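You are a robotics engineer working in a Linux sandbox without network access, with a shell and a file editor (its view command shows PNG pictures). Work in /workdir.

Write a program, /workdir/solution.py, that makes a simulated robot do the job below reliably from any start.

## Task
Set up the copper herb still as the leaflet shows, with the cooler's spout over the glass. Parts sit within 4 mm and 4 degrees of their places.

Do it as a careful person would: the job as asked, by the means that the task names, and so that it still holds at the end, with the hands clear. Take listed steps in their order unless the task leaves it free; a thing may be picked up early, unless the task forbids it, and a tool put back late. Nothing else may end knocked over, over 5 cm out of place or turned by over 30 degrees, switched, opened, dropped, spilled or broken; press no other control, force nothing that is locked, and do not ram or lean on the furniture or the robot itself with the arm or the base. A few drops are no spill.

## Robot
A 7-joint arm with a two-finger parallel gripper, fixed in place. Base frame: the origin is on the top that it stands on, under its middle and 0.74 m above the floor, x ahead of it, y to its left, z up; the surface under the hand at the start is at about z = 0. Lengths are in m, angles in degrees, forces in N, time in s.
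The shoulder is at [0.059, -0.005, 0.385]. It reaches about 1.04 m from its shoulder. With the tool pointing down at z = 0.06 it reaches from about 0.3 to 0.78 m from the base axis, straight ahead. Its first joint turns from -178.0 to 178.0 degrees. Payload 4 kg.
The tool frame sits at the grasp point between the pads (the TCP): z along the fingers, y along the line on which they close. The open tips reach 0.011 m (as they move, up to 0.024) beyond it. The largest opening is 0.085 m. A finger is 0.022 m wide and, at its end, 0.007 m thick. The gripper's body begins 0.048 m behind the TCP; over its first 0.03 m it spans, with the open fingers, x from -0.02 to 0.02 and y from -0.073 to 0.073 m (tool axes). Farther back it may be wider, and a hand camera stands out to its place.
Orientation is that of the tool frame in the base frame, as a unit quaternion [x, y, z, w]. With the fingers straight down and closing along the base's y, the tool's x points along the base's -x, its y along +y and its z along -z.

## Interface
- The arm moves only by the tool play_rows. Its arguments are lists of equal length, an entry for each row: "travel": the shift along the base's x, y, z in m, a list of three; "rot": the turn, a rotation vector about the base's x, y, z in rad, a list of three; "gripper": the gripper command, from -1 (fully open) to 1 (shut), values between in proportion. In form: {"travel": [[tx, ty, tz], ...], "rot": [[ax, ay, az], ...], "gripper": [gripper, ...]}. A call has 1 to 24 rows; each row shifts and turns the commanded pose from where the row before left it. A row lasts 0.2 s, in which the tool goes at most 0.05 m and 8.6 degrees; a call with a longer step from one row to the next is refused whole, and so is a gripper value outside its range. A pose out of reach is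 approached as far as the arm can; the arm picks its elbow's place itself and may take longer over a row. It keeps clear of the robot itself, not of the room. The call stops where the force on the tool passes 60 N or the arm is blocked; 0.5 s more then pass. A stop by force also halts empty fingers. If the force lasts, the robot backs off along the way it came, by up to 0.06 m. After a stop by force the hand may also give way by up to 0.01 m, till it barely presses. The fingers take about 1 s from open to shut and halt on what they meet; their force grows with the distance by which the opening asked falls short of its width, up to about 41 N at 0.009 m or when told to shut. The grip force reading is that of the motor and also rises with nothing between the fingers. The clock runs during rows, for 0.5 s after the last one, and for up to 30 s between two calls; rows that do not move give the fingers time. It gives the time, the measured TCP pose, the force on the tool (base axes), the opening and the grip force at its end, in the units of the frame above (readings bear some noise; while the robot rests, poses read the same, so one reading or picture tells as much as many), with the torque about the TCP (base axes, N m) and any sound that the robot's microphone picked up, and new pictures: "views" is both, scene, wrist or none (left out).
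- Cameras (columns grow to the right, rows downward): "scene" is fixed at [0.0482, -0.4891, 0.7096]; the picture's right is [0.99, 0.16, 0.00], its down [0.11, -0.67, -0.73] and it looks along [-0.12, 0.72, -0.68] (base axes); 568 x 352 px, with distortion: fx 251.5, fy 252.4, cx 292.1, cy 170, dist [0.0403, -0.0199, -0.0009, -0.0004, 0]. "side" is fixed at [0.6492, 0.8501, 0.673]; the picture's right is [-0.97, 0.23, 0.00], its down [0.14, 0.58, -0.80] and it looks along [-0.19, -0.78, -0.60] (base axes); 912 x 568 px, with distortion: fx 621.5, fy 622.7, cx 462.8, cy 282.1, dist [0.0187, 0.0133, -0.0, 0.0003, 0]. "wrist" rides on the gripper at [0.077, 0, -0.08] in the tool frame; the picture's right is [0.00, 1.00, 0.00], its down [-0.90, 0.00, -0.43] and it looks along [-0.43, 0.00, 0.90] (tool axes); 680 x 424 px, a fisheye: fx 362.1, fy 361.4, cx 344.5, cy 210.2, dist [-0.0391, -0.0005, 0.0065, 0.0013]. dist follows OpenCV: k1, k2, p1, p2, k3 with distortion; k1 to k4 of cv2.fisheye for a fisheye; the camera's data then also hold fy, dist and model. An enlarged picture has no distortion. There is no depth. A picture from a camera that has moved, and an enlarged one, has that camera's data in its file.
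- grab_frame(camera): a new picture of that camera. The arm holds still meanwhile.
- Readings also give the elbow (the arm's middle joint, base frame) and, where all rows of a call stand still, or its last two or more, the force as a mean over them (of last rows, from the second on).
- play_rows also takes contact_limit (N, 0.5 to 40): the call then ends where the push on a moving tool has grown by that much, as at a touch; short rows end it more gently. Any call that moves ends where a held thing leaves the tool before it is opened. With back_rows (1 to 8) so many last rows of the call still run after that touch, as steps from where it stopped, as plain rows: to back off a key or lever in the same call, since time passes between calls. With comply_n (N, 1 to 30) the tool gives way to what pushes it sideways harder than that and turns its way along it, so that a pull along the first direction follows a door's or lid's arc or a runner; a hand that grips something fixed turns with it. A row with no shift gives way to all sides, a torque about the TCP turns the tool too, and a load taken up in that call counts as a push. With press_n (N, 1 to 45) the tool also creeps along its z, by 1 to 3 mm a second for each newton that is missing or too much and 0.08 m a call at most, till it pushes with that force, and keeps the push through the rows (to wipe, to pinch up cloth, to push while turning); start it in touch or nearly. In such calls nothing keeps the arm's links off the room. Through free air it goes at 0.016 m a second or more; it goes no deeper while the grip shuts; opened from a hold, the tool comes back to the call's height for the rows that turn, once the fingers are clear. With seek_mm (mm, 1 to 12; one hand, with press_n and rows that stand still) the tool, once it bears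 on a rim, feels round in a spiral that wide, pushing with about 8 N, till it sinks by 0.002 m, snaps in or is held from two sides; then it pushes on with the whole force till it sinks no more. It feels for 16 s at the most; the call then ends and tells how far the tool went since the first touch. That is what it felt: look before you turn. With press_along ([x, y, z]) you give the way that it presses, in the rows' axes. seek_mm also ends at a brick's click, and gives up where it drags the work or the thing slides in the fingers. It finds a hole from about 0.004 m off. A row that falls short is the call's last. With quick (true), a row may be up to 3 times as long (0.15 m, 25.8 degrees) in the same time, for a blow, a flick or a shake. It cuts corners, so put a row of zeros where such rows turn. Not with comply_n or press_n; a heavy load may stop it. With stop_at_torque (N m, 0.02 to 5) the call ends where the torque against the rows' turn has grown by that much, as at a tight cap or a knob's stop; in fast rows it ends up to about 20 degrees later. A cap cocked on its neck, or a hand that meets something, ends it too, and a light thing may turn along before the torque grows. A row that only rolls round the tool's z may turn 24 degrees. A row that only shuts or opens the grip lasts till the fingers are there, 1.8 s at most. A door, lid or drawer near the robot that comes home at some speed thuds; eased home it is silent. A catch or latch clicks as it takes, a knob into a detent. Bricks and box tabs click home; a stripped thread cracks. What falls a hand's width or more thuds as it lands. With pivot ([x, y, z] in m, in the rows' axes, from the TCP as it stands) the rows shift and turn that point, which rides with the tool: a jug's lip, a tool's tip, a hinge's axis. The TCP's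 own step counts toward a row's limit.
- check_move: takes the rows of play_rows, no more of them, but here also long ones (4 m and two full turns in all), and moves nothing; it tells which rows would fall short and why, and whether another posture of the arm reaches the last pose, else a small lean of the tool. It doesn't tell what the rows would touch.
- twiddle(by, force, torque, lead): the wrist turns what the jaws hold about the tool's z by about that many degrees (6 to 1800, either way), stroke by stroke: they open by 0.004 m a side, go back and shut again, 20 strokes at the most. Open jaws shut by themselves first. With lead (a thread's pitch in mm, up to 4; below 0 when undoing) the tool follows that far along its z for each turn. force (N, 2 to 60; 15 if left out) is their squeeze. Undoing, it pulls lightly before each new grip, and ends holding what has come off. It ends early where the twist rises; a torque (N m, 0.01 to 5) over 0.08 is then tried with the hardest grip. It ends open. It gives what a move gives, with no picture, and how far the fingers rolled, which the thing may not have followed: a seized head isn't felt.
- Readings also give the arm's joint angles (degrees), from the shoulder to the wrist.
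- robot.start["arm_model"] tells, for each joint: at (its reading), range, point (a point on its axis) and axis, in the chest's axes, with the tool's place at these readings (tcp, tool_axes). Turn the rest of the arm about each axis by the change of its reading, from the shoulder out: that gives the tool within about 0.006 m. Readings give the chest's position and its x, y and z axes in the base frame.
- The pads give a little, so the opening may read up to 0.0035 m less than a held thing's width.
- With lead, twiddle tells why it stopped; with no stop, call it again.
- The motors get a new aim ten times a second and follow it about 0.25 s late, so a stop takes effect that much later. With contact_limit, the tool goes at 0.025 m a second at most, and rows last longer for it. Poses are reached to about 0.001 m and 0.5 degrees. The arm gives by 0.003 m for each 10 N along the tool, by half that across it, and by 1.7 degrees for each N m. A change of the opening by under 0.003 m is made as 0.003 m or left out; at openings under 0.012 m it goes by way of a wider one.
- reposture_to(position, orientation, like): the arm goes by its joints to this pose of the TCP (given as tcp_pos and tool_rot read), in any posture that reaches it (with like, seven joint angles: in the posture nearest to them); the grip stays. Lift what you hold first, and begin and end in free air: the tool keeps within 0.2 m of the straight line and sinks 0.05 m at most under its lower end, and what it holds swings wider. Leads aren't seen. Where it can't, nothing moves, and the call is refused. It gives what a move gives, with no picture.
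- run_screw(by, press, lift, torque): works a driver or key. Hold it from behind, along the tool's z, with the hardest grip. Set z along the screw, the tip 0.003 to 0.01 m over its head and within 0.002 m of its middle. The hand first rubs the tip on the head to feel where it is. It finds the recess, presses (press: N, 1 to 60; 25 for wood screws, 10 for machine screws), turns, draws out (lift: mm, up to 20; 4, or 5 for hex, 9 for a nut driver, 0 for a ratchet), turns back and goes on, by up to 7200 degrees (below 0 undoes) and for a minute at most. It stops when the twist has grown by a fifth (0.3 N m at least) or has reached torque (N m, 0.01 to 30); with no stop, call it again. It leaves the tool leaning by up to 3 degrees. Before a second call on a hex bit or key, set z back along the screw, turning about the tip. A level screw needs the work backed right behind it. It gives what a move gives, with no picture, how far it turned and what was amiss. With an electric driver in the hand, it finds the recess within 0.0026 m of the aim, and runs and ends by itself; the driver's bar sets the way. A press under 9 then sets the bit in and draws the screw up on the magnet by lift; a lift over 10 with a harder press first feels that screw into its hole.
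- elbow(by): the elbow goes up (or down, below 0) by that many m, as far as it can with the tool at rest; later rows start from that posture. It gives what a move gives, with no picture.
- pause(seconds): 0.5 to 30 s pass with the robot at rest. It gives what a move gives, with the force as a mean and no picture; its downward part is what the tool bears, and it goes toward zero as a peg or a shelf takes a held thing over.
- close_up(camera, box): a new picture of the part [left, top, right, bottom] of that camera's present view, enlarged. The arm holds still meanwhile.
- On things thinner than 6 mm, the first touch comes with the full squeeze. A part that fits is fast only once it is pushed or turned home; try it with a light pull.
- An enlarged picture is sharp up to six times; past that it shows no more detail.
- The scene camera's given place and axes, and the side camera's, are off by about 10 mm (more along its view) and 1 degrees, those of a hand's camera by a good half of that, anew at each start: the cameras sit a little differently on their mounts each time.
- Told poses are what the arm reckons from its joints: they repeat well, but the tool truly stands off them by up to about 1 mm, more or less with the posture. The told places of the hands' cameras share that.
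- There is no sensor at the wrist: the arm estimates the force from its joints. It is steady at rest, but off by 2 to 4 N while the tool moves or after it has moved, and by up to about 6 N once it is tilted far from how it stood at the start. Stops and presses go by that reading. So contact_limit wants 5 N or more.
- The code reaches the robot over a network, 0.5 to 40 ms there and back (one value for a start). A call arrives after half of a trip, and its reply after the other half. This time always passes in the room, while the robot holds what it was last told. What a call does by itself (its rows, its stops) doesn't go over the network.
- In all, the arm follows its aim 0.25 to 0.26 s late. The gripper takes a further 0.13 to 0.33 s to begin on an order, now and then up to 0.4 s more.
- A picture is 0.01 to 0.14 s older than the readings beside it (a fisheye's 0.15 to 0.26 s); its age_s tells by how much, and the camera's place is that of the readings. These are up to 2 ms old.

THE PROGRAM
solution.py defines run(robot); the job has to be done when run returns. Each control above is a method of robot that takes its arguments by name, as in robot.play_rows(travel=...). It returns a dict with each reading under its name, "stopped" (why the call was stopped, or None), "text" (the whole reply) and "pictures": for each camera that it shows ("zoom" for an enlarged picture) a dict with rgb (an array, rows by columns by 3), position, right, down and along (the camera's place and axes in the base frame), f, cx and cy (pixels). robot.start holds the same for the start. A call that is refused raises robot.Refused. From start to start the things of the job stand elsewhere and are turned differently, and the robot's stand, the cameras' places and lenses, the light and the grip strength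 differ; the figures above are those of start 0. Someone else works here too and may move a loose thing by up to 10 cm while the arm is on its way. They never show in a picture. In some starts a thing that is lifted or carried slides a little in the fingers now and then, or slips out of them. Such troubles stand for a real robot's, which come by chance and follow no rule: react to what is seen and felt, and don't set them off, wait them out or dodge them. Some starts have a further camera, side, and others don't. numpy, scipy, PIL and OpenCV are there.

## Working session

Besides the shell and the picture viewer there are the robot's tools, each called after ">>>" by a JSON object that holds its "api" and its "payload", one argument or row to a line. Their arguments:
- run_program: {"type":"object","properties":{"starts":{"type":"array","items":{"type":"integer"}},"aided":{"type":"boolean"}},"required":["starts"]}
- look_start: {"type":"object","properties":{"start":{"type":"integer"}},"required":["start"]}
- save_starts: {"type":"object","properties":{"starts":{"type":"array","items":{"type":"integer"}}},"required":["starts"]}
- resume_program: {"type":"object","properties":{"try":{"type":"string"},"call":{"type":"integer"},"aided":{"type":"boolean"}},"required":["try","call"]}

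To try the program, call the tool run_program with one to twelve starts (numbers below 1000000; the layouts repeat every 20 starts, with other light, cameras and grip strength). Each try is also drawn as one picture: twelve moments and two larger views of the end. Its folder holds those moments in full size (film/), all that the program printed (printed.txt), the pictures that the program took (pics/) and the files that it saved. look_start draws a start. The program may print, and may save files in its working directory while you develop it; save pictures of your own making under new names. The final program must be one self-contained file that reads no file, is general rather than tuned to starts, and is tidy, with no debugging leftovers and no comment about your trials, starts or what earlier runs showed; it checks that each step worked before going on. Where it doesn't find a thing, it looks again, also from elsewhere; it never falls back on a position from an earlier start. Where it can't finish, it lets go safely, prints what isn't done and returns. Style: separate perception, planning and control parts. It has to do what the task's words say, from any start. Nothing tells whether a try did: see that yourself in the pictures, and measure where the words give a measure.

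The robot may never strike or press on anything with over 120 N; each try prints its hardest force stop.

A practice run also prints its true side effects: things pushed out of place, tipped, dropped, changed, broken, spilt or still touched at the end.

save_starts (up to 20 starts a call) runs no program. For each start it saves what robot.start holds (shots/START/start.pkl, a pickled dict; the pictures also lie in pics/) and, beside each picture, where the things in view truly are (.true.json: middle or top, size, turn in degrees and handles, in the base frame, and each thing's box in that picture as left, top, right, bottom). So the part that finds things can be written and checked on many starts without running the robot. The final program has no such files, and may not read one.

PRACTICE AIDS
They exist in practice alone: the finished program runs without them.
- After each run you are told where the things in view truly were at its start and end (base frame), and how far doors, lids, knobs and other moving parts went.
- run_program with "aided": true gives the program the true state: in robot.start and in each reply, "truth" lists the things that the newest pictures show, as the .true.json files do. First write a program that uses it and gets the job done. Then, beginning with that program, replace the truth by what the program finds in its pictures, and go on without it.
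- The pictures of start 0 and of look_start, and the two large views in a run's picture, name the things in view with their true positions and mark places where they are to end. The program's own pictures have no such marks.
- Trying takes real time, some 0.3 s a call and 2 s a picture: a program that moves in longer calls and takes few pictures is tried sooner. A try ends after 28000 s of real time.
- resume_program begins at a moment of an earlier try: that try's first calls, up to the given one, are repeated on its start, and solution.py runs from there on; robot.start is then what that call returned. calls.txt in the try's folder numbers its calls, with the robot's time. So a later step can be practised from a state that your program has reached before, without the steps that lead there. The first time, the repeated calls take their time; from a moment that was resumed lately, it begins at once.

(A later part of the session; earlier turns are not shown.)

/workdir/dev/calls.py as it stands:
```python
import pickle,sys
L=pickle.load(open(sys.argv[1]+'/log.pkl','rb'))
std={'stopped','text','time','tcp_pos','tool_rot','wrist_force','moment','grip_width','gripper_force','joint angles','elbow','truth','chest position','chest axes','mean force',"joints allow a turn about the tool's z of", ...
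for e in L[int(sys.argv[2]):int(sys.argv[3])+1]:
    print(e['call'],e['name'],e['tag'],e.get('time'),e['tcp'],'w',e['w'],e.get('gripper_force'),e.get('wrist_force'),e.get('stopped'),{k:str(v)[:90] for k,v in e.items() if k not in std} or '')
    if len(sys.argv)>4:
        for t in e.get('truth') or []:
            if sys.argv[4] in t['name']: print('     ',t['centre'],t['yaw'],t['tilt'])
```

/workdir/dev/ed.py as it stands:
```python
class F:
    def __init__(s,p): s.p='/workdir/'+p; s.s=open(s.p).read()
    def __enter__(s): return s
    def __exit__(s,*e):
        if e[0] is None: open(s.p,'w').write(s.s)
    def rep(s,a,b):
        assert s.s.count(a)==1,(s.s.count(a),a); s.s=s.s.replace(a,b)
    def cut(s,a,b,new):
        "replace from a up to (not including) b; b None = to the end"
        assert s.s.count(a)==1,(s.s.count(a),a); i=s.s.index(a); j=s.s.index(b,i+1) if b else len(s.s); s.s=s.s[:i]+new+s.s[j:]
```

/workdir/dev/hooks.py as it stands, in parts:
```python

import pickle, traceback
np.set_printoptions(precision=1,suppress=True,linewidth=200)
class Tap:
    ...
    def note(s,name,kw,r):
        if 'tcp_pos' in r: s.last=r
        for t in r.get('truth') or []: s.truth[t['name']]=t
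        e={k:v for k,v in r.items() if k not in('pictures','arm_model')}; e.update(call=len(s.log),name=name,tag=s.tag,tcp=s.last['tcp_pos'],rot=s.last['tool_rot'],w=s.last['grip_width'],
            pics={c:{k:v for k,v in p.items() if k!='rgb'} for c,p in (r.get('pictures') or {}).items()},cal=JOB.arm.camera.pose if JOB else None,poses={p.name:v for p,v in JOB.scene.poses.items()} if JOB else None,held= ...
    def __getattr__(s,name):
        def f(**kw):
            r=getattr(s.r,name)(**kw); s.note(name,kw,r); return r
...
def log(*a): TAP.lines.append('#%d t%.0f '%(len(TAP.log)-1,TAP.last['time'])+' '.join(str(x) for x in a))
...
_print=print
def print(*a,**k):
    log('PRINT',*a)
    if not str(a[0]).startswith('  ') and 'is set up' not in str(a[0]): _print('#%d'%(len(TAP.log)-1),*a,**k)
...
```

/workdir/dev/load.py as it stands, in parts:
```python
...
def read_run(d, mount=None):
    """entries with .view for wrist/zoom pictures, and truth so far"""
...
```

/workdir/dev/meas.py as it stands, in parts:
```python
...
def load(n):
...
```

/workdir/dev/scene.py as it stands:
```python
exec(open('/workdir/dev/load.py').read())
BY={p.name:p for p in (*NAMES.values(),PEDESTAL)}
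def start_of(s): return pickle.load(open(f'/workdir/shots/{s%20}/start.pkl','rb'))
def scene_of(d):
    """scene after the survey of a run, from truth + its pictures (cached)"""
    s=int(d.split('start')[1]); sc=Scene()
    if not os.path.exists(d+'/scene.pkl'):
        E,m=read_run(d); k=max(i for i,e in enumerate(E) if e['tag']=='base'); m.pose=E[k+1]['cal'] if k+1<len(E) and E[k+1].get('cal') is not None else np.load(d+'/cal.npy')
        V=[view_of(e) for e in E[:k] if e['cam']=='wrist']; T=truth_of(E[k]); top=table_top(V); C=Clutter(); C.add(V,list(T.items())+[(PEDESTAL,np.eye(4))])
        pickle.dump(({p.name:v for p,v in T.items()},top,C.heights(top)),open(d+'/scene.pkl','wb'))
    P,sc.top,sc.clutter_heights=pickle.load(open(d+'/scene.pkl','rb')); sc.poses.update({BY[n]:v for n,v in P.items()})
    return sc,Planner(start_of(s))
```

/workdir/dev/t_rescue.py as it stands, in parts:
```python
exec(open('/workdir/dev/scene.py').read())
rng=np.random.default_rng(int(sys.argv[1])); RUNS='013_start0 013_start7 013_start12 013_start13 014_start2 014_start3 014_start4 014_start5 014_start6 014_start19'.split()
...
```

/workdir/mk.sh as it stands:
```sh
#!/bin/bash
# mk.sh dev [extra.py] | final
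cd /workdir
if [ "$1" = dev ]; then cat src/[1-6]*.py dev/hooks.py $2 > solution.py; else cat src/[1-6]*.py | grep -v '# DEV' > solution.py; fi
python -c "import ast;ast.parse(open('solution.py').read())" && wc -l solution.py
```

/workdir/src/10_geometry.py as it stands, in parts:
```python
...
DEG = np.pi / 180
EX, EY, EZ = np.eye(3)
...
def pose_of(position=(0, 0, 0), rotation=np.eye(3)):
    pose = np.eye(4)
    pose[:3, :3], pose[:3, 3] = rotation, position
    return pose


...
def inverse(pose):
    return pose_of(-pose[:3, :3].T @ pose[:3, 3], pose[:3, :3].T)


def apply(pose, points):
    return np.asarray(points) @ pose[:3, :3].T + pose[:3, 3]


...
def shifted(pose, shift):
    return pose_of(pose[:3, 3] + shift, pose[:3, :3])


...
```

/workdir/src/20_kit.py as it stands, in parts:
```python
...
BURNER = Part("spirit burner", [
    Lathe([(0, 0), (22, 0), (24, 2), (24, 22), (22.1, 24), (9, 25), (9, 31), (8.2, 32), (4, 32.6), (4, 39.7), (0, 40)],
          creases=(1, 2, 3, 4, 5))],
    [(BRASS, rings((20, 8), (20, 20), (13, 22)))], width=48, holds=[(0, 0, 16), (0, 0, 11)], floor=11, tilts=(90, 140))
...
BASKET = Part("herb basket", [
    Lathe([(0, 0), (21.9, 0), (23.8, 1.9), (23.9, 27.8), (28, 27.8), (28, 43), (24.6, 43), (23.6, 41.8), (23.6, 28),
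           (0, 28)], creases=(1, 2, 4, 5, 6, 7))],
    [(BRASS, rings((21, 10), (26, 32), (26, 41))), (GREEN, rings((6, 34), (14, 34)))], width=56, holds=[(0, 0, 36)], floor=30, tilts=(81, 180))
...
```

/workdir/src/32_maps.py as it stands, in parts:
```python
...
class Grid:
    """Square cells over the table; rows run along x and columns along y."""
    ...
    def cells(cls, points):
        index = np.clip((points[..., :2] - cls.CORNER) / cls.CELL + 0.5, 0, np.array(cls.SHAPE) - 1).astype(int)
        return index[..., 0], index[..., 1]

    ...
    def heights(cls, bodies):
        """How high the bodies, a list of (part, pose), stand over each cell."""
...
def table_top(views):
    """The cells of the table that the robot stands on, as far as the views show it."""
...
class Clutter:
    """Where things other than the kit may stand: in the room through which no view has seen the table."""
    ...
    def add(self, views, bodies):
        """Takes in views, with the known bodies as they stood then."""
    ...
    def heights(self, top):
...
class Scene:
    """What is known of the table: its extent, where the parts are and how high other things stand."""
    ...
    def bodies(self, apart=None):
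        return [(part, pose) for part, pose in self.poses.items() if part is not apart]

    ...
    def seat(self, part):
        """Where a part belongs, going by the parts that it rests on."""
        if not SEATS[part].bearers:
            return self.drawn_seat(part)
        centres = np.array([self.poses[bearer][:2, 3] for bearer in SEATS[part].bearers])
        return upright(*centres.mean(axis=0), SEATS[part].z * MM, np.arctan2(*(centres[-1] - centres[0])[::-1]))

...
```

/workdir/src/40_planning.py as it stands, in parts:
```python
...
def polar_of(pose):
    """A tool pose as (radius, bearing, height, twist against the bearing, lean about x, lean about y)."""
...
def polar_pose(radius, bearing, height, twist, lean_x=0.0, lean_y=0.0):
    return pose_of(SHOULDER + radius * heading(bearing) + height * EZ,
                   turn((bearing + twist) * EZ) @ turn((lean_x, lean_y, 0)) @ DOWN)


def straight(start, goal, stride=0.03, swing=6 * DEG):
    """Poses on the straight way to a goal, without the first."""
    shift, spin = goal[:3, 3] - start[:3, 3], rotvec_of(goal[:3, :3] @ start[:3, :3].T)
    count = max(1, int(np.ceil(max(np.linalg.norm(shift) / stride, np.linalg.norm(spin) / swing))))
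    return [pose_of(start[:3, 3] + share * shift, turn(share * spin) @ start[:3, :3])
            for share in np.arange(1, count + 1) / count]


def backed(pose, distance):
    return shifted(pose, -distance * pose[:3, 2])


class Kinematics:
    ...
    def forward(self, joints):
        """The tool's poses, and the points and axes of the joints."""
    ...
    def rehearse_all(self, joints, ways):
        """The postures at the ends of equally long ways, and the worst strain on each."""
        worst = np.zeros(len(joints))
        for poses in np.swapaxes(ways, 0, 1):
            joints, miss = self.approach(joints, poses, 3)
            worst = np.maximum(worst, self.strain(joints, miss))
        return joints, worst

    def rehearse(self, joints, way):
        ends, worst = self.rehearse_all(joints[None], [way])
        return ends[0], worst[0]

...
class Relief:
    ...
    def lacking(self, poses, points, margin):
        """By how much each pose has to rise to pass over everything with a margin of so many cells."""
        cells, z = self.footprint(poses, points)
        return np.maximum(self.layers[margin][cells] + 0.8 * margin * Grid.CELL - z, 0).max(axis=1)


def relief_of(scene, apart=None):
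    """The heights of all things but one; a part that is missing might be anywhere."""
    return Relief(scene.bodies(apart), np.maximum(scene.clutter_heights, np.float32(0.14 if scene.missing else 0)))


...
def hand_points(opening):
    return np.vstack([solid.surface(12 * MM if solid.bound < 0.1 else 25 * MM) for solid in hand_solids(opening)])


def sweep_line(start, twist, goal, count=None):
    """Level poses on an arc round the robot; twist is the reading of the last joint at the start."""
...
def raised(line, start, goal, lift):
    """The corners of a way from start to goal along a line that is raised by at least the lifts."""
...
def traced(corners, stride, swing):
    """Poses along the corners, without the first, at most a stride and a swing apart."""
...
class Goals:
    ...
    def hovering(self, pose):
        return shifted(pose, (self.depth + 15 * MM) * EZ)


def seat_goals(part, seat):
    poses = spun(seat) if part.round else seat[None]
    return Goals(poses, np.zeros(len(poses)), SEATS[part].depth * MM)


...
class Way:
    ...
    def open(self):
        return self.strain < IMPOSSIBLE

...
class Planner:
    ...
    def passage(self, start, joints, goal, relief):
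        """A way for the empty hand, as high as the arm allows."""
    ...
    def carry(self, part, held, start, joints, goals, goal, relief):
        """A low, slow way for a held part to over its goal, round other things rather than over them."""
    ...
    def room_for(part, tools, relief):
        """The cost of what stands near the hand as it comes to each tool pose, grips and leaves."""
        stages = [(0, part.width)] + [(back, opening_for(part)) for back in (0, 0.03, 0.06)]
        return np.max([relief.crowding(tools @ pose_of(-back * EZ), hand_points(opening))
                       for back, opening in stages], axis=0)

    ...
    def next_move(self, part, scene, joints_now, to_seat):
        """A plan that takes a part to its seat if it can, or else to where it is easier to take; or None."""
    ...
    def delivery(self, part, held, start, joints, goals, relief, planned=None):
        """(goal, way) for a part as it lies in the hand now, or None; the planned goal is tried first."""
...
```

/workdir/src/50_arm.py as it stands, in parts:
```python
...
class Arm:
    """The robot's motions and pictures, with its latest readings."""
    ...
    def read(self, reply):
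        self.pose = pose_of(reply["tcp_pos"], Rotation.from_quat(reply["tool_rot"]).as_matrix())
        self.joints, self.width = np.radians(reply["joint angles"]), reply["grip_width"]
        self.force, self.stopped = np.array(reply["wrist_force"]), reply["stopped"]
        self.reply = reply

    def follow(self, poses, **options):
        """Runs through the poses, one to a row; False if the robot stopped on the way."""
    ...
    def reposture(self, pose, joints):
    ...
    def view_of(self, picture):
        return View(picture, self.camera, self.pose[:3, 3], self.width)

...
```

```bash
cd /workdir && python dev/calls.py runs/018_start12 44 53 burner | cut -c1-100; python dev/calls.py runs/018_start7 279 290 burner | cut -c1-100;  python dev/calls.py runs/018_start7 62 77 burner | cut -c1-130; python dev/calls.py runs/018_start7 106 114 | cut -c1-130; python dev/calls.py runs/018_start7 500 512 basket | cut -c1-130
```

```text
44 close_up hover spirit burner None [0.428, 0.2117, 0.1219] w 0.0724 None None None {'5.25 times; i
      [0.411, 0.223, 0.02] 79.0 0
45 play_rows hover spirit burner 81.4 [0.4133, 0.2211, 0.0413] w 0.0724 0.0 [0.6, 0.5, 1.3] stopped 
      [0.386, 0.173, 0.02] 78.0 0
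46 pause hover spirit burner 83.9 [0.4134, 0.2211, 0.0415] w 0.0724 0.0 [0.5, 0.3, 0.4] None 
      [0.386, 0.173, 0.02] 78.0 0
47 play_rows hover spirit burner 84.6 [0.4134, 0.2211, 0.0415] w 0.0724 0.0 [0.4, 0.3, 0.4] None 
      [0.386, 0.173, 0.02] 78.0 0
48 play_rows hover spirit burner 88.3 [0.4282, 0.2124, 0.1205] w 0.0724 0.0 [-0.8, 0.6, -1.3] None 
      [0.386, 0.173, 0.02] 78.0 0
49 pause hover spirit burner 91.8 [0.4279, 0.2126, 0.1201] w 0.0724 0.1 [-0.8, 0.6, -1.2] None 
      [0.386, 0.173, 0.02] 78.0 0
50 play_rows search spirit burner 95.5 [0.467, 0.1253, 0.2344] w 0.0724 0.0 [0.3, 0.5, -0.1] None 
      [0.386, 0.173, 0.02] 78.0 0
51 pause search spirit burner 96.5 [0.4667, 0.1255, 0.2349] w 0.0724 0.0 [0.6, 0.4, -0.2] None 
      [0.386, 0.173, 0.02] 78.0 0
52 grab_frame search spirit burner None [0.4667, 0.1255, 0.2349] w 0.0724 None None None {'taken': '
      [0.386, 0.173, 0.02] 78.0 0
53 play_rows search spirit burner 102.1 [0.4171, 0.2881, 0.3299] w 0.0724 0.1 [-0.6, 0.6, -1.6] None
      [0.386, 0.173, 0.02] 78.0 0
279 close_up hover spirit burner None [0.2481, 0.3068, 0.1094] w 0.0724 None None None {'5.30 times;
      [0.233, 0.36, 0.02] -151.0 0
280 play_rows hover spirit burner 654.7 [0.2359, 0.354, 0.0431] w 0.0724 0.7 [-1.0, 1.3, 4.5] stoppe
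      [0.184, 0.331, 0.02] -149.0 0
281 pause hover spirit burner 657.2 [0.2358, 0.3539, 0.0432] w 0.0728 0.4 [-1.0, 1.7, 5.0] None 
      [0.184, 0.331, 0.02] -149.0 0
282 play_rows hover spirit burner 657.9 [0.2358, 0.3539, 0.0432] w 0.0724 0.3 [-1.1, 1.8, 4.9] None 
      [0.184, 0.331, 0.02] -149.0 0
283 play_rows hover spirit burner 661.8 [0.2474, 0.3086, 0.1091] w 0.0724 0.1 [-0.2, 0.0, -0.9] None
      [0.184, 0.33, 0.02] -149.0 0
284 pause hover spirit burner 665.3 [0.2475, 0.3089, 0.1086] w 0.0724 0.0 [-1.1, 0.3, -0.8] None 
      [0.184, 0.33, 0.02] -149.0 0
285 play_rows search spirit burner 671.3 [0.2295, 0.326, 0.3296] w 0.0724 0.0 [-1.4, -1.4, 0.9] None
      [0.184, 0.33, 0.02] -149.0 0
286 play_rows search spirit burner 676.6 [0.2055, 0.346, 0.3306] w 0.0724 0.1 [1.3, -3.9, -0.8] None
      [0.184, 0.33, 0.02] -149.0 0
287 play_rows search spirit burner 678.4 [0.2002, 0.3484, 0.2601] w 0.0724 0.1 [-0.4, -1.8, 2.0] Non
      [0.184, 0.33, 0.02] -149.0 0
288 pause search spirit burner 679.4 [0.2004, 0.3484, 0.2605] w 0.0724 0.0 [-0.4, -1.8, 2.0] None 
      [0.184, 0.33, 0.02] -149.0 0
289 grab_frame search spirit burner None [0.2004, 0.3484, 0.2605] w 0.0724 None None None {'taken': 
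      [0.184, 0.33, 0.02] -149.0 0
290 play_rows search spirit burner 683.5 [0.353, 0.2423, 0.4204] w 0.0724 0.1 [-2.0, -0.7, 0.5] None
      [0.184, 0.33, 0.02] -149.0 0
62 close_up hover spirit burner None [0.2497, 0.3053, 0.1102] w 0.0724 None None None {'5.29 times; it has an f, cx and cy of its 
      [0.235, 0.357, 0.02] -150.0 0
63 play_rows hover spirit burner 146.8 [0.2364, 0.3526, 0.0345] w 0.0724 0.1 [-1.4, -0.4, 1.2] None 
      [0.235, 0.357, 0.02] -150.0 0
64 pause open spirit burner 147.8 [0.2365, 0.3525, 0.0347] w 0.0724 0.1 [-1.5, -0.4, 1.2] None 
      [0.235, 0.357, 0.02] -150.0 0
65 close_up open spirit burner None [0.2365, 0.3525, 0.0347] w 0.0724 None None None {'3.57 times; it has an f, cx and cy of its o
      [0.235, 0.357, 0.02] -150.0 0
66 play_rows open spirit burner 149.9 [0.2362, 0.3528, 0.0348] w 0.0477 35.8 [-0.7, -0.3, -0.9] None 
      [0.234, 0.357, 0.02] -150.0 0
67 pause shut spirit burner 150.9 [0.2362, 0.3528, 0.0348] w 0.0477 36.1 [-0.7, -0.3, -0.8] None 
      [0.234, 0.357, 0.02] -150.0 0
68 close_up shut spirit burner None [0.2362, 0.3528, 0.0348] w 0.0477 None None None {'3.54 times; it has an f, cx and cy of its o
      [0.234, 0.357, 0.02] -150.0 0
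69 play_rows shut spirit burner 152.3 [0.2359, 0.3528, 0.0603] w 0.0477 35.6 [-0.7, -0.7, -1.9] None 
      [0.234, 0.356, 0.045] -150.0 0
70 play_rows shut spirit burner 155.5 [0.2357, 0.3532, 0.0847] w 0.0477 35.6 [-1.7, 0.2, -1.4] None 
      [0.234, 0.357, 0.07] -150.0 0
71 play_rows shut spirit burner 157.6 [0.2361, 0.3529, 0.1103] w 0.0477 36.0 [0.9, 1.1, -0.5] None 
      [0.234, 0.357, 0.095] -150.0 0
72 pause shut spirit burner 160.2 [0.2362, 0.3531, 0.1101] w 0.0477 35.7 [0.9, 1.2, -0.6] None 
      [0.234, 0.357, 0.095] -150.0 0
73 play_rows shut spirit burner 165.5 [0.2366, 0.353, 0.0372] w 0.0477 35.6 [-1.4, -1.5, 0.8] None 
      [0.235, 0.357, 0.023] -150.0 0
74 play_rows shut spirit burner 166.8 [0.2361, 0.3535, 0.0347] w 0.0477 36.1 [-1.2, -1.4, 1.4] stopped in row 4: the force on the 
      [0.234, 0.357, 0.02] -150.0 0
75 play_rows shut spirit burner 167.9 [0.236, 0.3535, 0.0347] w 0.0644 0.2 [-1.3, -1.1, 1.3] None 
      [0.234, 0.357, 0.02] -150.0 0
76 play_rows shut spirit burner 171.6 [0.2474, 0.3099, 0.1016] w 0.0644 0.1 [-0.9, 1.4, 0.6] None 
      [0.234, 0.357, 0.02] -150.0 0
77 pause shut spirit burner 175.1 [0.2473, 0.3102, 0.1015] w 0.0644 0.1 [-0.9, 1.4, 0.6] None 
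      [0.234, 0.357, 0.02] -150.0 0
106 close_up review None [0.2956, 0.0197, 0.3486] w 0.0644 None None None {'2.45 times; it has an f, cx and cy of its own': ''}
107 play_rows review 242.1 [0.295, 0.0188, 0.3497] w 0.0724 0.1 [-1.2, -1.1, -1.4] None 
108 play_rows review 247.5 [0.2965, 0.2594, 0.3495] w 0.0724 0.2 [0.7, -1.7, 2.1] None 
109 play_rows review 249.4 [0.2601, 0.3231, 0.4203] w 0.0724 0.0 [-0.8, -0.7, 0.8] None 
110 reposture_to review 250.9 [0.2599, 0.3233, 0.4203] w 0.0724 0.1 [0.3, -0.5, 1.2] None 
111 pause review 253.4 [0.26, 0.3232, 0.4203] w 0.0724 0.1 [0.3, -0.5, 1.1] None 
112 play_rows review 254.2 [0.26, 0.3233, 0.4203] w 0.0724 0.1 [0.3, -0.6, 1.1] None 
113 play_rows review 258.0 [0.2657, 0.3009, 0.497] w 0.0724 0.0 [-1.6, -0.2, 0.0] None 
114 pause review 261.5 [0.2657, 0.3009, 0.4968] w 0.0724 0.0 [-1.5, -0.2, 0.0] None 
500 pause shut herb basket 1056.8 [0.3043, 0.2575, 0.052] w 0.0553 35.7 [-1.5, 0.5, 2.0] None 
      [0.303, 0.262, 0.022] -66.0 0
      [0.354, 0.509, 0.065] -43.0 0
501 close_up shut herb basket None [0.3043, 0.2575, 0.052] w 0.0553 None None None {'3.14 times; it has an f, cx and cy of its own
      [0.303, 0.262, 0.022] -66.0 0
      [0.354, 0.509, 0.065] -43.0 0
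502 play_rows shut herb basket 1058.2 [0.3041, 0.2573, 0.0775] w 0.0553 36.4 [-0.9, -0.3, -0.5] None 
      [0.302, 0.262, 0.047] -66.0 0
      [0.354, 0.509, 0.065] -43.0 0
503 play_rows shut herb basket 1059.6 [0.3039, 0.2583, 0.1028] w 0.0553 36.6 [-1.0, 0.2, -0.1] None 
      [0.302, 0.262, 0.072] -66.0 0
      [0.354, 0.509, 0.065] -43.0 0
504 play_rows shut herb basket 1061.4 [0.3069, 0.2156, 0.0657] w 0.0553 36.3 [-0.8, 1.1, 0.5] None 
      [0.304, 0.219, 0.035] -51.0 0
      [0.354, 0.509, 0.065] -43.0 0
505 pause above herb basket 1062.4 [0.3068, 0.216, 0.066] w 0.0553 36.1 [-0.9, 1.1, 0.6] None 
      [0.304, 0.22, 0.035] -51.0 0
      [0.354, 0.509, 0.065] -43.0 0
506 close_up above herb basket None [0.3068, 0.216, 0.066] w 0.0553 None None None {'3.13 times; it has an f, cx and cy of its own
      [0.304, 0.22, 0.035] -51.0 0
      [0.354, 0.509, 0.065] -43.0 0
507 play_rows above herb basket 1063.7 [0.3071, 0.2159, 0.0577] w 0.0553 36.4 [-1.6, 0.9, 0.7] None 
      [0.304, 0.22, 0.027] -50.0 0
      [0.354, 0.509, 0.065] -43.0 0
508 play_rows above herb basket 1065.6 [0.3078, 0.2157, 0.0521] w 0.0553 36.3 [-2.4, 0.3, 2.3] stopped in row 7: the force on the 
      [0.305, 0.22, 0.022] -50.0 0
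      [0.354, 0.509, 0.065] -43.0 0
509 pause touch herb basket 1066.6 [0.3077, 0.2158, 0.0521] w 0.0553 36.1 [-2.3, 0.4, 2.3] None 
      [0.305, 0.22, 0.022] -50.0 0
      [0.354, 0.509, 0.065] -43.0 0
510 close_up touch herb basket None [0.3077, 0.2158, 0.0521] w 0.0553 None None None {'3.14 times; it has an f, cx and cy of its o
      [0.305, 0.22, 0.022] -50.0 0
      [0.354, 0.509, 0.065] -43.0 0
511 play_rows touch herb basket 1068.0 [0.3073, 0.2158, 0.0522] w 0.0724 0.0 [-2.4, -0.7, 1.6] None 
      [0.304, 0.22, 0.022] -50.0 0
      [0.354, 0.509, 0.065] -43.0 0
512 play_rows touch herb basket 1072.0 [0.3351, 0.1687, 0.1096] w 0.0724 0.0 [-1.6, 0.2, 0.9] None 
      [0.304, 0.22, 0.022] -50.0 0
      [0.354, 0.509, 0.065] -43.0 0
```

```bash
cd /workdir && sed -n 20,40p dev/load.py; PYTHONPATH=dev python - <<'EOF'
from ed import F
with F('dev/hooks.py') as f:
    f.rep("; s.log.append(e)","""
        if JOB and JOB.scene.clutter_heights is not getattr(s,'ch',None): s.ch=JOB.scene.clutter_heights; e['clutter']=(s.ch.astype(np.float16),JOB.scene.top)
        s.log.append(e)""") if False else None
s=open('dev/hooks.py').read()
s=s.replace("else None),'held',None)); s.log.append(e)","XX") 
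print([l[-120:] for l in s.split('\n') if 's.log.append' in l])
EOF
```

```text
        for t in e.get('truth') or []: T[t['name']]=t
        for c,p in e['pics'].items():
            if c in files:
                f=files[c][n[c]]; n[c]+=1; out.append(dict(e,cam=c,file=f,pic=p,T=dict(T),mount=mount))
    return out,mount
def view_of(e):
    if 'view' not in e: e['view']=View(dict(e['pic'],rgb=cv2.imread(e['file'])[...,::-1].copy()),e['mount'],e['tcp'],e['w'])
    return e['view']
def truth_of(e): return {NAMES[n]:true_pose(t) for n,t in e['T'].items() if n in NAMES}
["p,v in JOB.scene.poses.items()} if JOB else None,held=getattr(getattr(JOB,'handler',None),'held',None)); s.log.append(e)"]
```

```bash
cd /workdir && PYTHONPATH=dev python - <<'EOF'
from ed import F
with F('dev/hooks.py') as f:
    f.rep("'held',None)); s.log.append(e)","""'held',None)); s.log.append(e)
        if JOB and JOB.scene.clutter_heights is not getattr(s,'ch',None): s.ch=JOB.scene.clutter_heights; e['clutter']=zlib.compress(pickle.dumps((s.ch,JOB.scene.top)))""")
    f.rep("import pickle, traceback","import pickle, traceback, zlib")
with F('dev/calls.py') as f:
    f.rep("'held'}","'held','clutter'}")
    f.rep("{k:str(v)[:90] for k,v in e.items() if k not in std} or '')","'')"); f.rep("e.get('stopped'),","(e.get('stopped') or '')[:60],")
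open('dev/scene.py','a').write('''
import zlib
def scene_at(d,call):
    """(scene, planner, entry) as the program had them at a call"""
    L=pickle.load(open(d+'/log.pkl','rb')); sc=Scene(); sc.poses={BY[n]:p for n,p in L[call]['poses'].items()}
    C=[e['clutter'] for e in L[:call+1] if 'clutter' in e]
    if C: sc.clutter_heights,sc.top=pickle.loads(zlib.decompress(C[-1]))
    e=dict(L[call]); e['q']=np.radians([x for x in L[:call+1] if 'joint angles' in x][-1]['joint angles']); e['tool']=pose_of(e['tcp'],Rotation.from_quat(e['rot']).as_matrix())
    return sc,Planner(start_of(int(d.split('start')[1]))),e
''')
EOF
cat > dev/t_d1.py <<'EOF'
exec(open('/workdir/dev/scene.py').read())
d='runs/018_start7'
sc,P,e=scene_at(d,69)
E,m=read_run(d); m.pose=e['cal']
V=[view_of(x) for x in E if x['call']<57 and x['cam']=='wrist']
sc0=scene_at(d,58)[0]
sc.top=table_top(V[:-3]); C=Clutter(); C.add(V,sc0.bodies()); sc.clutter_heights=C.heights(sc.top)
pickle.dump((sc.clutter_heights,sc.top),open('v/c7.pkl','wb'))
rel=relief_of(sc,BURNER); goals=seat_goals(BURNER,sc.seat(BURNER))
print(np.degrees(e['q']))
print(P.delivery(BURNER,e['held'],e['tool'],e['q'],goals,rel))
places = goals.poses @ inverse(e['held'])
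lines = [sweep_line(e['tool'], e['q'][6], goals.hovering(place), 20) for place in places]
print(P.kinematics.rehearse_all(np.tile(e['q'], (len(lines), 1)), lines)[1]); print(P.room_for(BURNER,places,rel))
points = np.vstack([hand_points(BURNER.width), apply(e['held'], BURNER.skin[::3])])
print(rel.lacking(lines[0],points,4))
im=cv2.applyColorMap(np.uint8(np.clip(rel.layers[0]/.3,0,1)*255),cv2.COLORMAP_VIRIDIS)
r,c=Grid.cells(apply(e['tool'],points)); im[r,c]=(0,0,255)
cv2.imwrite('v/a.jpg',cv2.resize(im[::-1,::-1],None,fx=2,fy=2,interpolation=0))
EOF
python dev/t_d1.py
```

```text
[ -1.6  81.9 -61.3 134.3 -47.8 -37.  -47. ]
None
[1052.34 1052.34 1067.02 1088.56 1117.29 1099.71 1074.65 1055.69 1052.34 1052.34 1052.34 1052.34 1052.34 1052.34 1052.34 1052.34 1052.34 1052.34 1052.34 1052.34 1052.34 1052.34 1052.34 1052.34]
[1084.39 1051.35 1007.01 1006.99    2.15    0.63    6.09   79.85  168.11  213.12  230.01  228.65  205.88  149.31   55.97    1.34    0.      0.      0.29    0.58    1.66 1008.99    3.64 1051.73]
[0.19 0.24 0.22 0.17 0.05 0.08 0.08 0.08 0.16 0.15 0.05 0.06 0.06 0.11 0.11 0.11 0.11 0.11 0.06 0.06]
```

View /workdir/v/a.jpg

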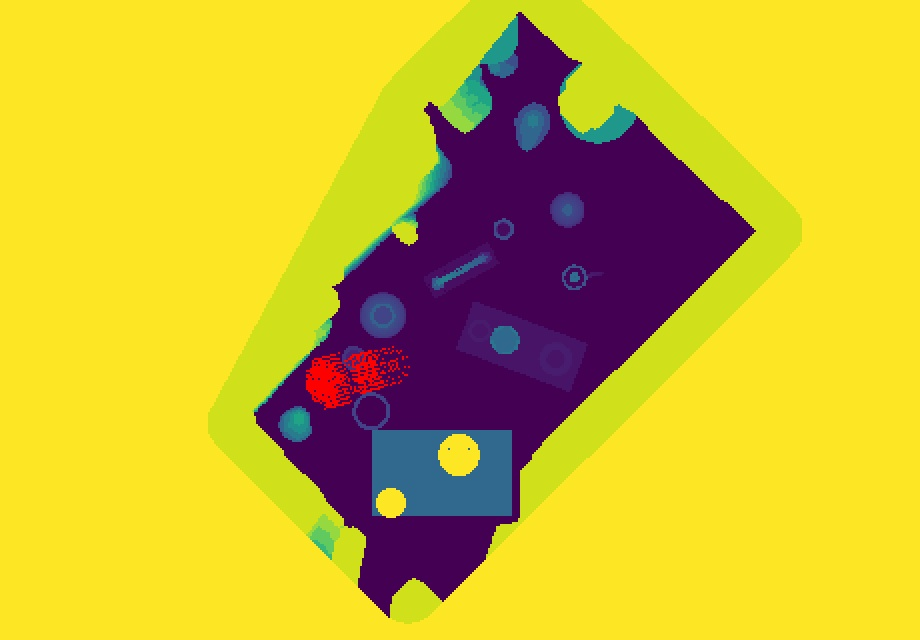

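```bash
cd /workdir && cat > dev/joints.py <<'EOF'
exec(open('/workdir/dev/scene.py').read())
L=pickle.load(open(sys.argv[1]+'/log.pkl','rb'))
for e in L[int(sys.argv[2]):int(sys.argv[3])+1]:
    if 'joint angles' in e and e['name']!='pause':
        p=polar_of(pose_of(e['tcp'],Rotation.from_quat(e['rot']).as_matrix()))
        print(e['call'],e['name'][:5],e['tag'],np.round(e['joint angles']).astype(int),'r%.2f b%.0f z%.2f tw%.0f lx%.0f ly%.0f'%(p[0],p[1]/DEG,p[2],*p[3:]/DEG),'elbow z %.2f'%e['elbow'][2])
EOF
python dev/joints.py runs/018_start7 54 70;python dev/joints.py runs/018_start7 106 113; python dev/joints.py runs/018_start7 489 504; python - <<'EOF'
exec(open('/workdir/dev/scene.py').read())
sc,P,e=scene_at('runs/018_start7',56); sc.clutter_heights,sc.top=pickle.load(open('v/c7.pkl','rb'))
p=P.next_move(BURNER,sc,e['q'],True); print(p.cost,np.degrees(p.posture)); k=P.kinematics
pick=p.here@p.grip; q=p.posture
for t in traced([backed(pick,.09),pick,shifted(pick,.025*EZ)],.03,1): q,s=k.rehearse(q,[t]); print(np.degrees(q),s)
print(np.degrees(k.low),np.degrees(k.high))
EOF
```

```text
54 play_ tight spirit burner [ 49  14  33 118 -32  60 -57] r0.34 b40 z0.30 tw-99 lx-0 ly20 elbow z 0.79
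57 play_ tight spirit burner [ 49  14  34 118 -32  60 -57] r0.34 b40 z0.30 tw-99 lx-0 ly20 elbow z 0.79
58 play_ tight spirit burner [  80    2   36  104  -18   66 -113] r0.38 b58 z0.42 tw-133 lx0 ly17 elbow z 0.81
59 repos tight spirit burner [  47    3    1  103  -16   66 -115] r0.38 b58 z0.42 tw-133 lx-0 ly17 elbow z 0.81
60 play_ tight spirit burner [-10  70 -61 138 -56 -26 -40] r0.36 b58 z0.11 tw-133 lx0 ly34 elbow z 0.54
63 play_ hover spirit burner [ -2  86 -59 133 -44 -38 -46] r0.39 b63 z0.03 tw-139 lx0 ly34 elbow z 0.42
66 play_ open spirit burner [ -2  86 -60 133 -44 -39 -46] r0.39 b63 z0.03 tw-139 lx0 ly34 elbow z 0.42
69 play_ shut spirit burner [ -2  82 -61 134 -48 -37 -47] r0.39 b63 z0.06 tw-138 lx0 ly34 elbow z 0.45
70 play_ shut spirit burner [ -2  78 -64 135 -53 -36 -46] r0.39 b64 z0.08 tw-139 lx0 ly34 elbow z 0.48
107 play_ review [-16  -2 -43 123  20  66  64] r0.24 b5 z0.35 tw96 lx-0 ly20 elbow z 0.81
108 play_ review [ 11  14 -27 106 -12  66 -72] r0.35 b48 z0.35 tw-88 lx-0 ly18 elbow z 0.79
109 play_ review [  23    4  -25  103  -14   65 -118] r0.38 b58 z0.42 tw-133 lx0 ly17 elbow z 0.80
110 repos review [  31    4  -17  103  -14   65 -117] r0.38 b58 z0.42 tw-133 lx0 ly17 elbow z 0.81
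112 play_ review [  31    4  -17  103  -14   65 -117] r0.38 b58 z0.42 tw-133 lx0 ly17 elbow z 0.81
113 play_ review [  28    0  -14   92  -15   80 -116] r0.36 b56 z0.50 tw-131 lx0 ly17 elbow z 0.81
491 play_ done pot [-42  24  18 113 -20  54 147] r0.35 b-48 z0.24 tw123 lx-0 ly-12 elbow z 0.77
492 play_ done pot [ 12  24  19  95 -11  84  -5] r0.34 b3 z0.33 tw-18 lx-0 ly22 elbow z 0.77
493 play_ done pot [  9  51  15 132 -78  55   6] r0.33 b37 z0.12 tw-112 lx0 ly44 elbow z 0.65
496 play_ hover herb basket [ 16  62   9 131 -98  52  17] r0.35 b47 z0.05 tw-121 lx0 ly44 elbow z 0.58
499 play_ open herb basket [ 16  62   9 131 -98  52  17] r0.35 b47 z0.05 tw-121 lx0 ly44 elbow z 0.58
502 play_ shut herb basket [ 16  58   9 132 -94  52  13] r0.35 b47 z0.08 tw-121 lx0 ly44 elbow z 0.61
503 play_ shut herb basket [ 16  53   9 133 -91  51   8] r0.36 b47 z0.10 tw-122 lx0 ly44 elbow z 0.64
504 play_ shut herb basket [ 14  59  13 123 -72  54   7] r0.33 b41 z0.07 tw-101 lx0 ly44 elbow z 0.60
8.890291855058226 [  30.31   45.59    0.    139.72 -112.55   35.73    8.81]
[  33.27   49.35    0.57  138.73 -118.     37.56   12.47] 1.343812907428288
[  36.05   52.96    0.97  137.43 -122.47   39.36   15.02] 1.1432698563624049
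[  38.59   56.4     1.17  135.84 -126.19   40.94   16.75] 0.9200691077818095
[  40.91   59.67    1.17  133.99 -129.33   42.24   17.86] 0.6901044274242921
[  39.93   55.02   -0.08  135.18 -126.87   39.22   14.78] 0.8342244998296622
[-175. -126. -175.    2. -175. -117. -175.] [175. 126. 175. 145. 175. 117. 175.]
```

```bash
cd /workdir && python - <<'EOF'
exec(open('/workdir/dev/scene.py').read())
sc,P,e=scene_at('runs/018_start7',59); sc.clutter_heights,sc.top=pickle.load(open('v/c7.pkl','rb')); g=scene_at('runs/018_start7',61)[2]['tool']
k=P.kinematics
w=P.passage(e['tool'],e['q'],g,relief_of(sc)); q=e['q']
for t in w.poses: q,s=k.rehearse(q,[t]); print(np.round(np.degrees(q)),round(s,1),t[:3,3], k.forward(q[None])[1][0,5])
sc,P,e=scene_at('runs/018_start7',502); sc.clutter_heights,sc.top=pickle.load(open('v/c7.pkl','rb'))
rel=relief_of(sc,BASKET); goals=seat_goals(BASKET,sc.seat(BASKET))
places = goals.poses @ inverse(e['held'])
lines = [sweep_line(e['tool'], e['q'][6], goals.hovering(place), 20) for place in places]
print(P.kinematics.rehearse_all(np.tile(e['q'], (len(lines), 1)), lines)[1]); print(P.room_for(BASKET,places,rel))
print([round(P.carry(BASKET,e['held'],e['tool'],e['q'],goals,g,rel).strain) for g in goals.poses])
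sc,P,e0=scene_at('runs/018_start7',490); sc.clutter_heights,sc.top=pickle.load(open('v/c7.pkl','rb'))
p=P.next_move(BASKET,sc,e0['q'],True); print(p.cost,np.degrees(p.posture),np.argmax(np.isclose(goals.poses,p.goal).all(axis=(1,2))))
w=P.carry(BASKET,e['held'],e['tool'],e['q'],goals,goals.poses[np.argmin(P.kinematics.rehearse_all(np.tile(e['q'], (len(lines), 1)), lines)[1])],rel); q=e['q']
for t in w.poses[::2]: q,s=k.rehearse(q,[t]); print(np.round(np.degrees(q)),round(s,1),t[:3,3])
EOF
```

```text
[  44.    2.    3.  112.  -24.   58. -104.] 0.0 [0.26 0.32 0.39] [0.29 0.2  0.68]
[ 40.   3.   5. 120. -35.  52. -90.] 0.0 [0.25 0.31 0.36] [0.29 0.17 0.63]
[ 36.   6.   7. 128. -48.  48. -71.] 0.2 [0.25 0.31 0.33] [0.3  0.14 0.59]
[ 35.  12.   6. 132. -57.  42. -59.] 0.5 [0.25 0.31 0.29] [0.3  0.14 0.54]
[ 33.  19.   3. 136. -68.  37. -44.] 0.9 [0.25 0.31 0.24] [0.29 0.14 0.5 ]
[ 30.  27.   0. 138. -83.  33. -26.] 1.2 [0.25 0.31 0.2 ] [0.29 0.14 0.45]
[ 29.  36.  -1. 139. -99.  32.  -7.] 1.5 [0.25 0.31 0.15] [0.29 0.14 0.41]
[  30.   46.    0.  140. -112.   36.    8.] 1.5 [0.25 0.31 0.11] [0.29 0.14 0.37]
[   0.49    0.49    0.49    0.49    0.49 1034.88 1048.8  1069.68 1101.19 1037.96 1033.08 1032.54   32.19    0.63    0.49    0.49    0.49    0.49    0.49    0.49    0.49    0.49    0.49    0.49]
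[1004.84 1004.84 1005.76 1004.84 1005.76 1004.84 1005.76 1005.76 1004.93 1018.56 1005.03 1019.95 1073.14 1137.77 1176.44 1191.82 1177.2  1132.18 1069.02 1013.32 1004.87 1005.76 1004.84 1005.76]
[0, 0, 0, 0, 0, 1, 1034, 1033, 1034, 1036, 1033, 1033, 1000, 1000, 1000, 1000, 1000, 1000, 1000, 1, 1, 1, 1, 0]
2.492126733937294 [ 10.37  43.53   0.   123.25 -54.73  40.17 -19.5 ] 0
[ 15.  57.  10. 130. -89.  52.  11.] 0.3 [0.31 0.25 0.08]
[ 13.  57.  12. 126. -80.  53.   7.] 0.1 [0.32 0.22 0.08]
[ 11.  57.  14. 123. -71.  55.   4.] 0.0 [0.33 0.2  0.08]
[ 10.  58.  16. 119. -65.  58.   3.] 0.0 [0.33 0.17 0.08]
[  8.  58.  18. 116. -59.  60.   3.] 0.0 [0.34 0.15 0.08]
[  7.  59.  20. 113. -53.  63.   4.] 0.0 [0.34 0.12 0.08]
[  6.  57.  22. 112. -48.  66.   4.] 0.0 [0.34 0.1  0.09]
[  5.  56.  23. 111. -44.  68.   4.] 0.0 [0.33 0.08 0.11]
[  3.  56.  24. 109. -40.  69.   7.] 0.0 [0.33 0.05 0.11]
[  2.  56.  25. 108. -36.  70.   9.] 0.0 [0.32 0.03 0.12]
[  2.  54.  26. 108. -33.  72.  10.] 0.0 [0.32 0.01 0.13]
[  1.  53.  28. 108. -29.  73.  12.] 0.0 [ 0.31 -0.01  0.14]
[ -1.  53.  28. 108. -26.  72.  16.] 0.0 [ 0.3  -0.04  0.14]
[ -3.  53.  29. 108. -22.  71.  20.] 0.0 [ 0.28 -0.07  0.14]
[ -4.  51.  30. 109. -19.  72.  21.] 0.0 [ 0.27 -0.08  0.15]
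[ -3.  48.  32. 107. -16.  75.  22.] 0.0 [ 0.27 -0.1   0.18]
[ -5.  50.  32. 103. -13.  77.  24.] 0.0 [ 0.28 -0.12  0.18]
[ -5.  50.  32. 100. -10.  79.  26.] 0.0 [ 0.29 -0.14  0.19]
[-6. 48. 33. 98. -8. 82. 27.] 0.0 [ 0.29 -0.16  0.21]
[-6. 47. 33. 96. -5. 84. 30.] 0.0 [ 0.3  -0.18  0.23]
[-7. 48. 33. 94. -3. 83. 33.] 0.0 [ 0.3  -0.2   0.23]
[-8. 49. 32. 92. -0. 82. 36.] 0.0 [ 0.3  -0.22  0.23]
[-9. 49. 32. 91.  2. 81. 38.] 0.0 [ 0.3  -0.24  0.23]
```

```bash
cd /workdir && cat > dev/probe_pace.py <<'EOF'

def run(robot):
    arm = Arm.__new__(Arm); arm.robot = robot; arm.read(robot.start); arm.asked = 0.072
    start, q0 = arm.pose, arm.joints
    goal = polar_pose(0.36, 58 * DEG, 0.11, -133 * DEG, 0, 34 * DEG)
    corners = raised(sweep_line(start, q0[6], goal), start, goal, np.full(len(sweep_line(start, q0[6], goal)), 0.22))
    for stride, swing in ((0.01, 2), (0.02, 4), (0.03, 6), (0.045, 8)):
        arm.follow(traced(corners, stride, swing * DEG))
        _print(stride, np.round(np.degrees(arm.joints)), arm.reply['time'])
        arm.follow(straight(arm.pose, start, 0.02))
        arm.reposture(start, q0)
        _print('  back', np.round(np.degrees(arm.joints)))
EOF
./mk.sh dev dev/probe_pace.py
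```

```text
2041 solution.py
```

>>> {"api": "resume_program", "payload": {
  "try": "018_start7",
  "call": 59,
  "aided": true
}}

```text
start 7: the program ran to its end; ended at 178 s after 13 calls; force stops 0; side effects: none; picture: runs/019_start7/film.png
truly, at the start (base frame, m): still base middle [0.331, -0.157, 0.058], turned 69.0 degrees; spirit burner middle [0.235, 0.357, 0.02], turned -150.0 degrees; iron pot stand middle [0.169, 0.218, 0.029], turned 128.0 degrees; copper still pot middle [0.408, 0.19, 0.047], turned -48.0 degrees; herb basket middle [0.302, 0.262, 0.022], turned -65.0 degrees; copper onion dome middle [0.672, -0.271, 0.044], turned -167.0 degrees; liqueur glass middle [0.623, -0.111, 0.034], turned -20.0 degrees; copper cooler middle [0.506, -0.308, 0.053], turned -81.0 degrees; swan neck pipe middle [0.521, -0.006, 0.074], turned -62.0 degrees; pipe rest middle [0.521, -0.006, 0.04], turned -62.0 degrees; leaflet middle [0.692, 0.23, 0.133], turned -47.0 degrees
truly, at the end (base frame, m): still base middle [0.331, -0.157, 0.058], turned 69.0 degrees; spirit burner middle [0.235, 0.357, 0.02], turned -150.0 degrees; iron pot stand middle [0.169, 0.218, 0.029], turned 128.0 degrees; copper still pot middle [0.408, 0.19, 0.047], turned -48.0 degrees; herb basket middle [0.302, 0.262, 0.022], turned -65.0 degrees; copper onion dome middle [0.672, -0.271, 0.044], turned -167.0 degrees; liqueur glass middle [0.623, -0.111, 0.034], turned -20.0 degrees; copper cooler middle [0.506, -0.308, 0.053], turned -81.0 degrees; swan neck pipe middle [0.521, -0.006, 0.074], turned -62.0 degrees; ball of twine middle [0.134, 0.403, 0.035], turned -45.0 degrees; wicker basket middle [0.354, 0.509, 0.065], turned -43.0 degrees
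0.01 [  32.   46.    2.  139. -110.   37.    6.] 146.0
  back [  48.    3.    2.  103.  -16.   66. -116.]
0.02 [  32.   45.    2.  139. -111.   37.    7.] 155.5
  back [  48.    3.    2.  103.  -16.   65. -116.]
0.03 [  33.   45.    4.  139. -109.   38.    6.] 164.9
  back [  50.    3.    4.  103.  -16.   66. -115.]
0.045 [-10.  69. -60. 138. -57. -24. -41.] 173.1
  back [  42.    3.   -5.  103.  -16.   65. -116.]
```

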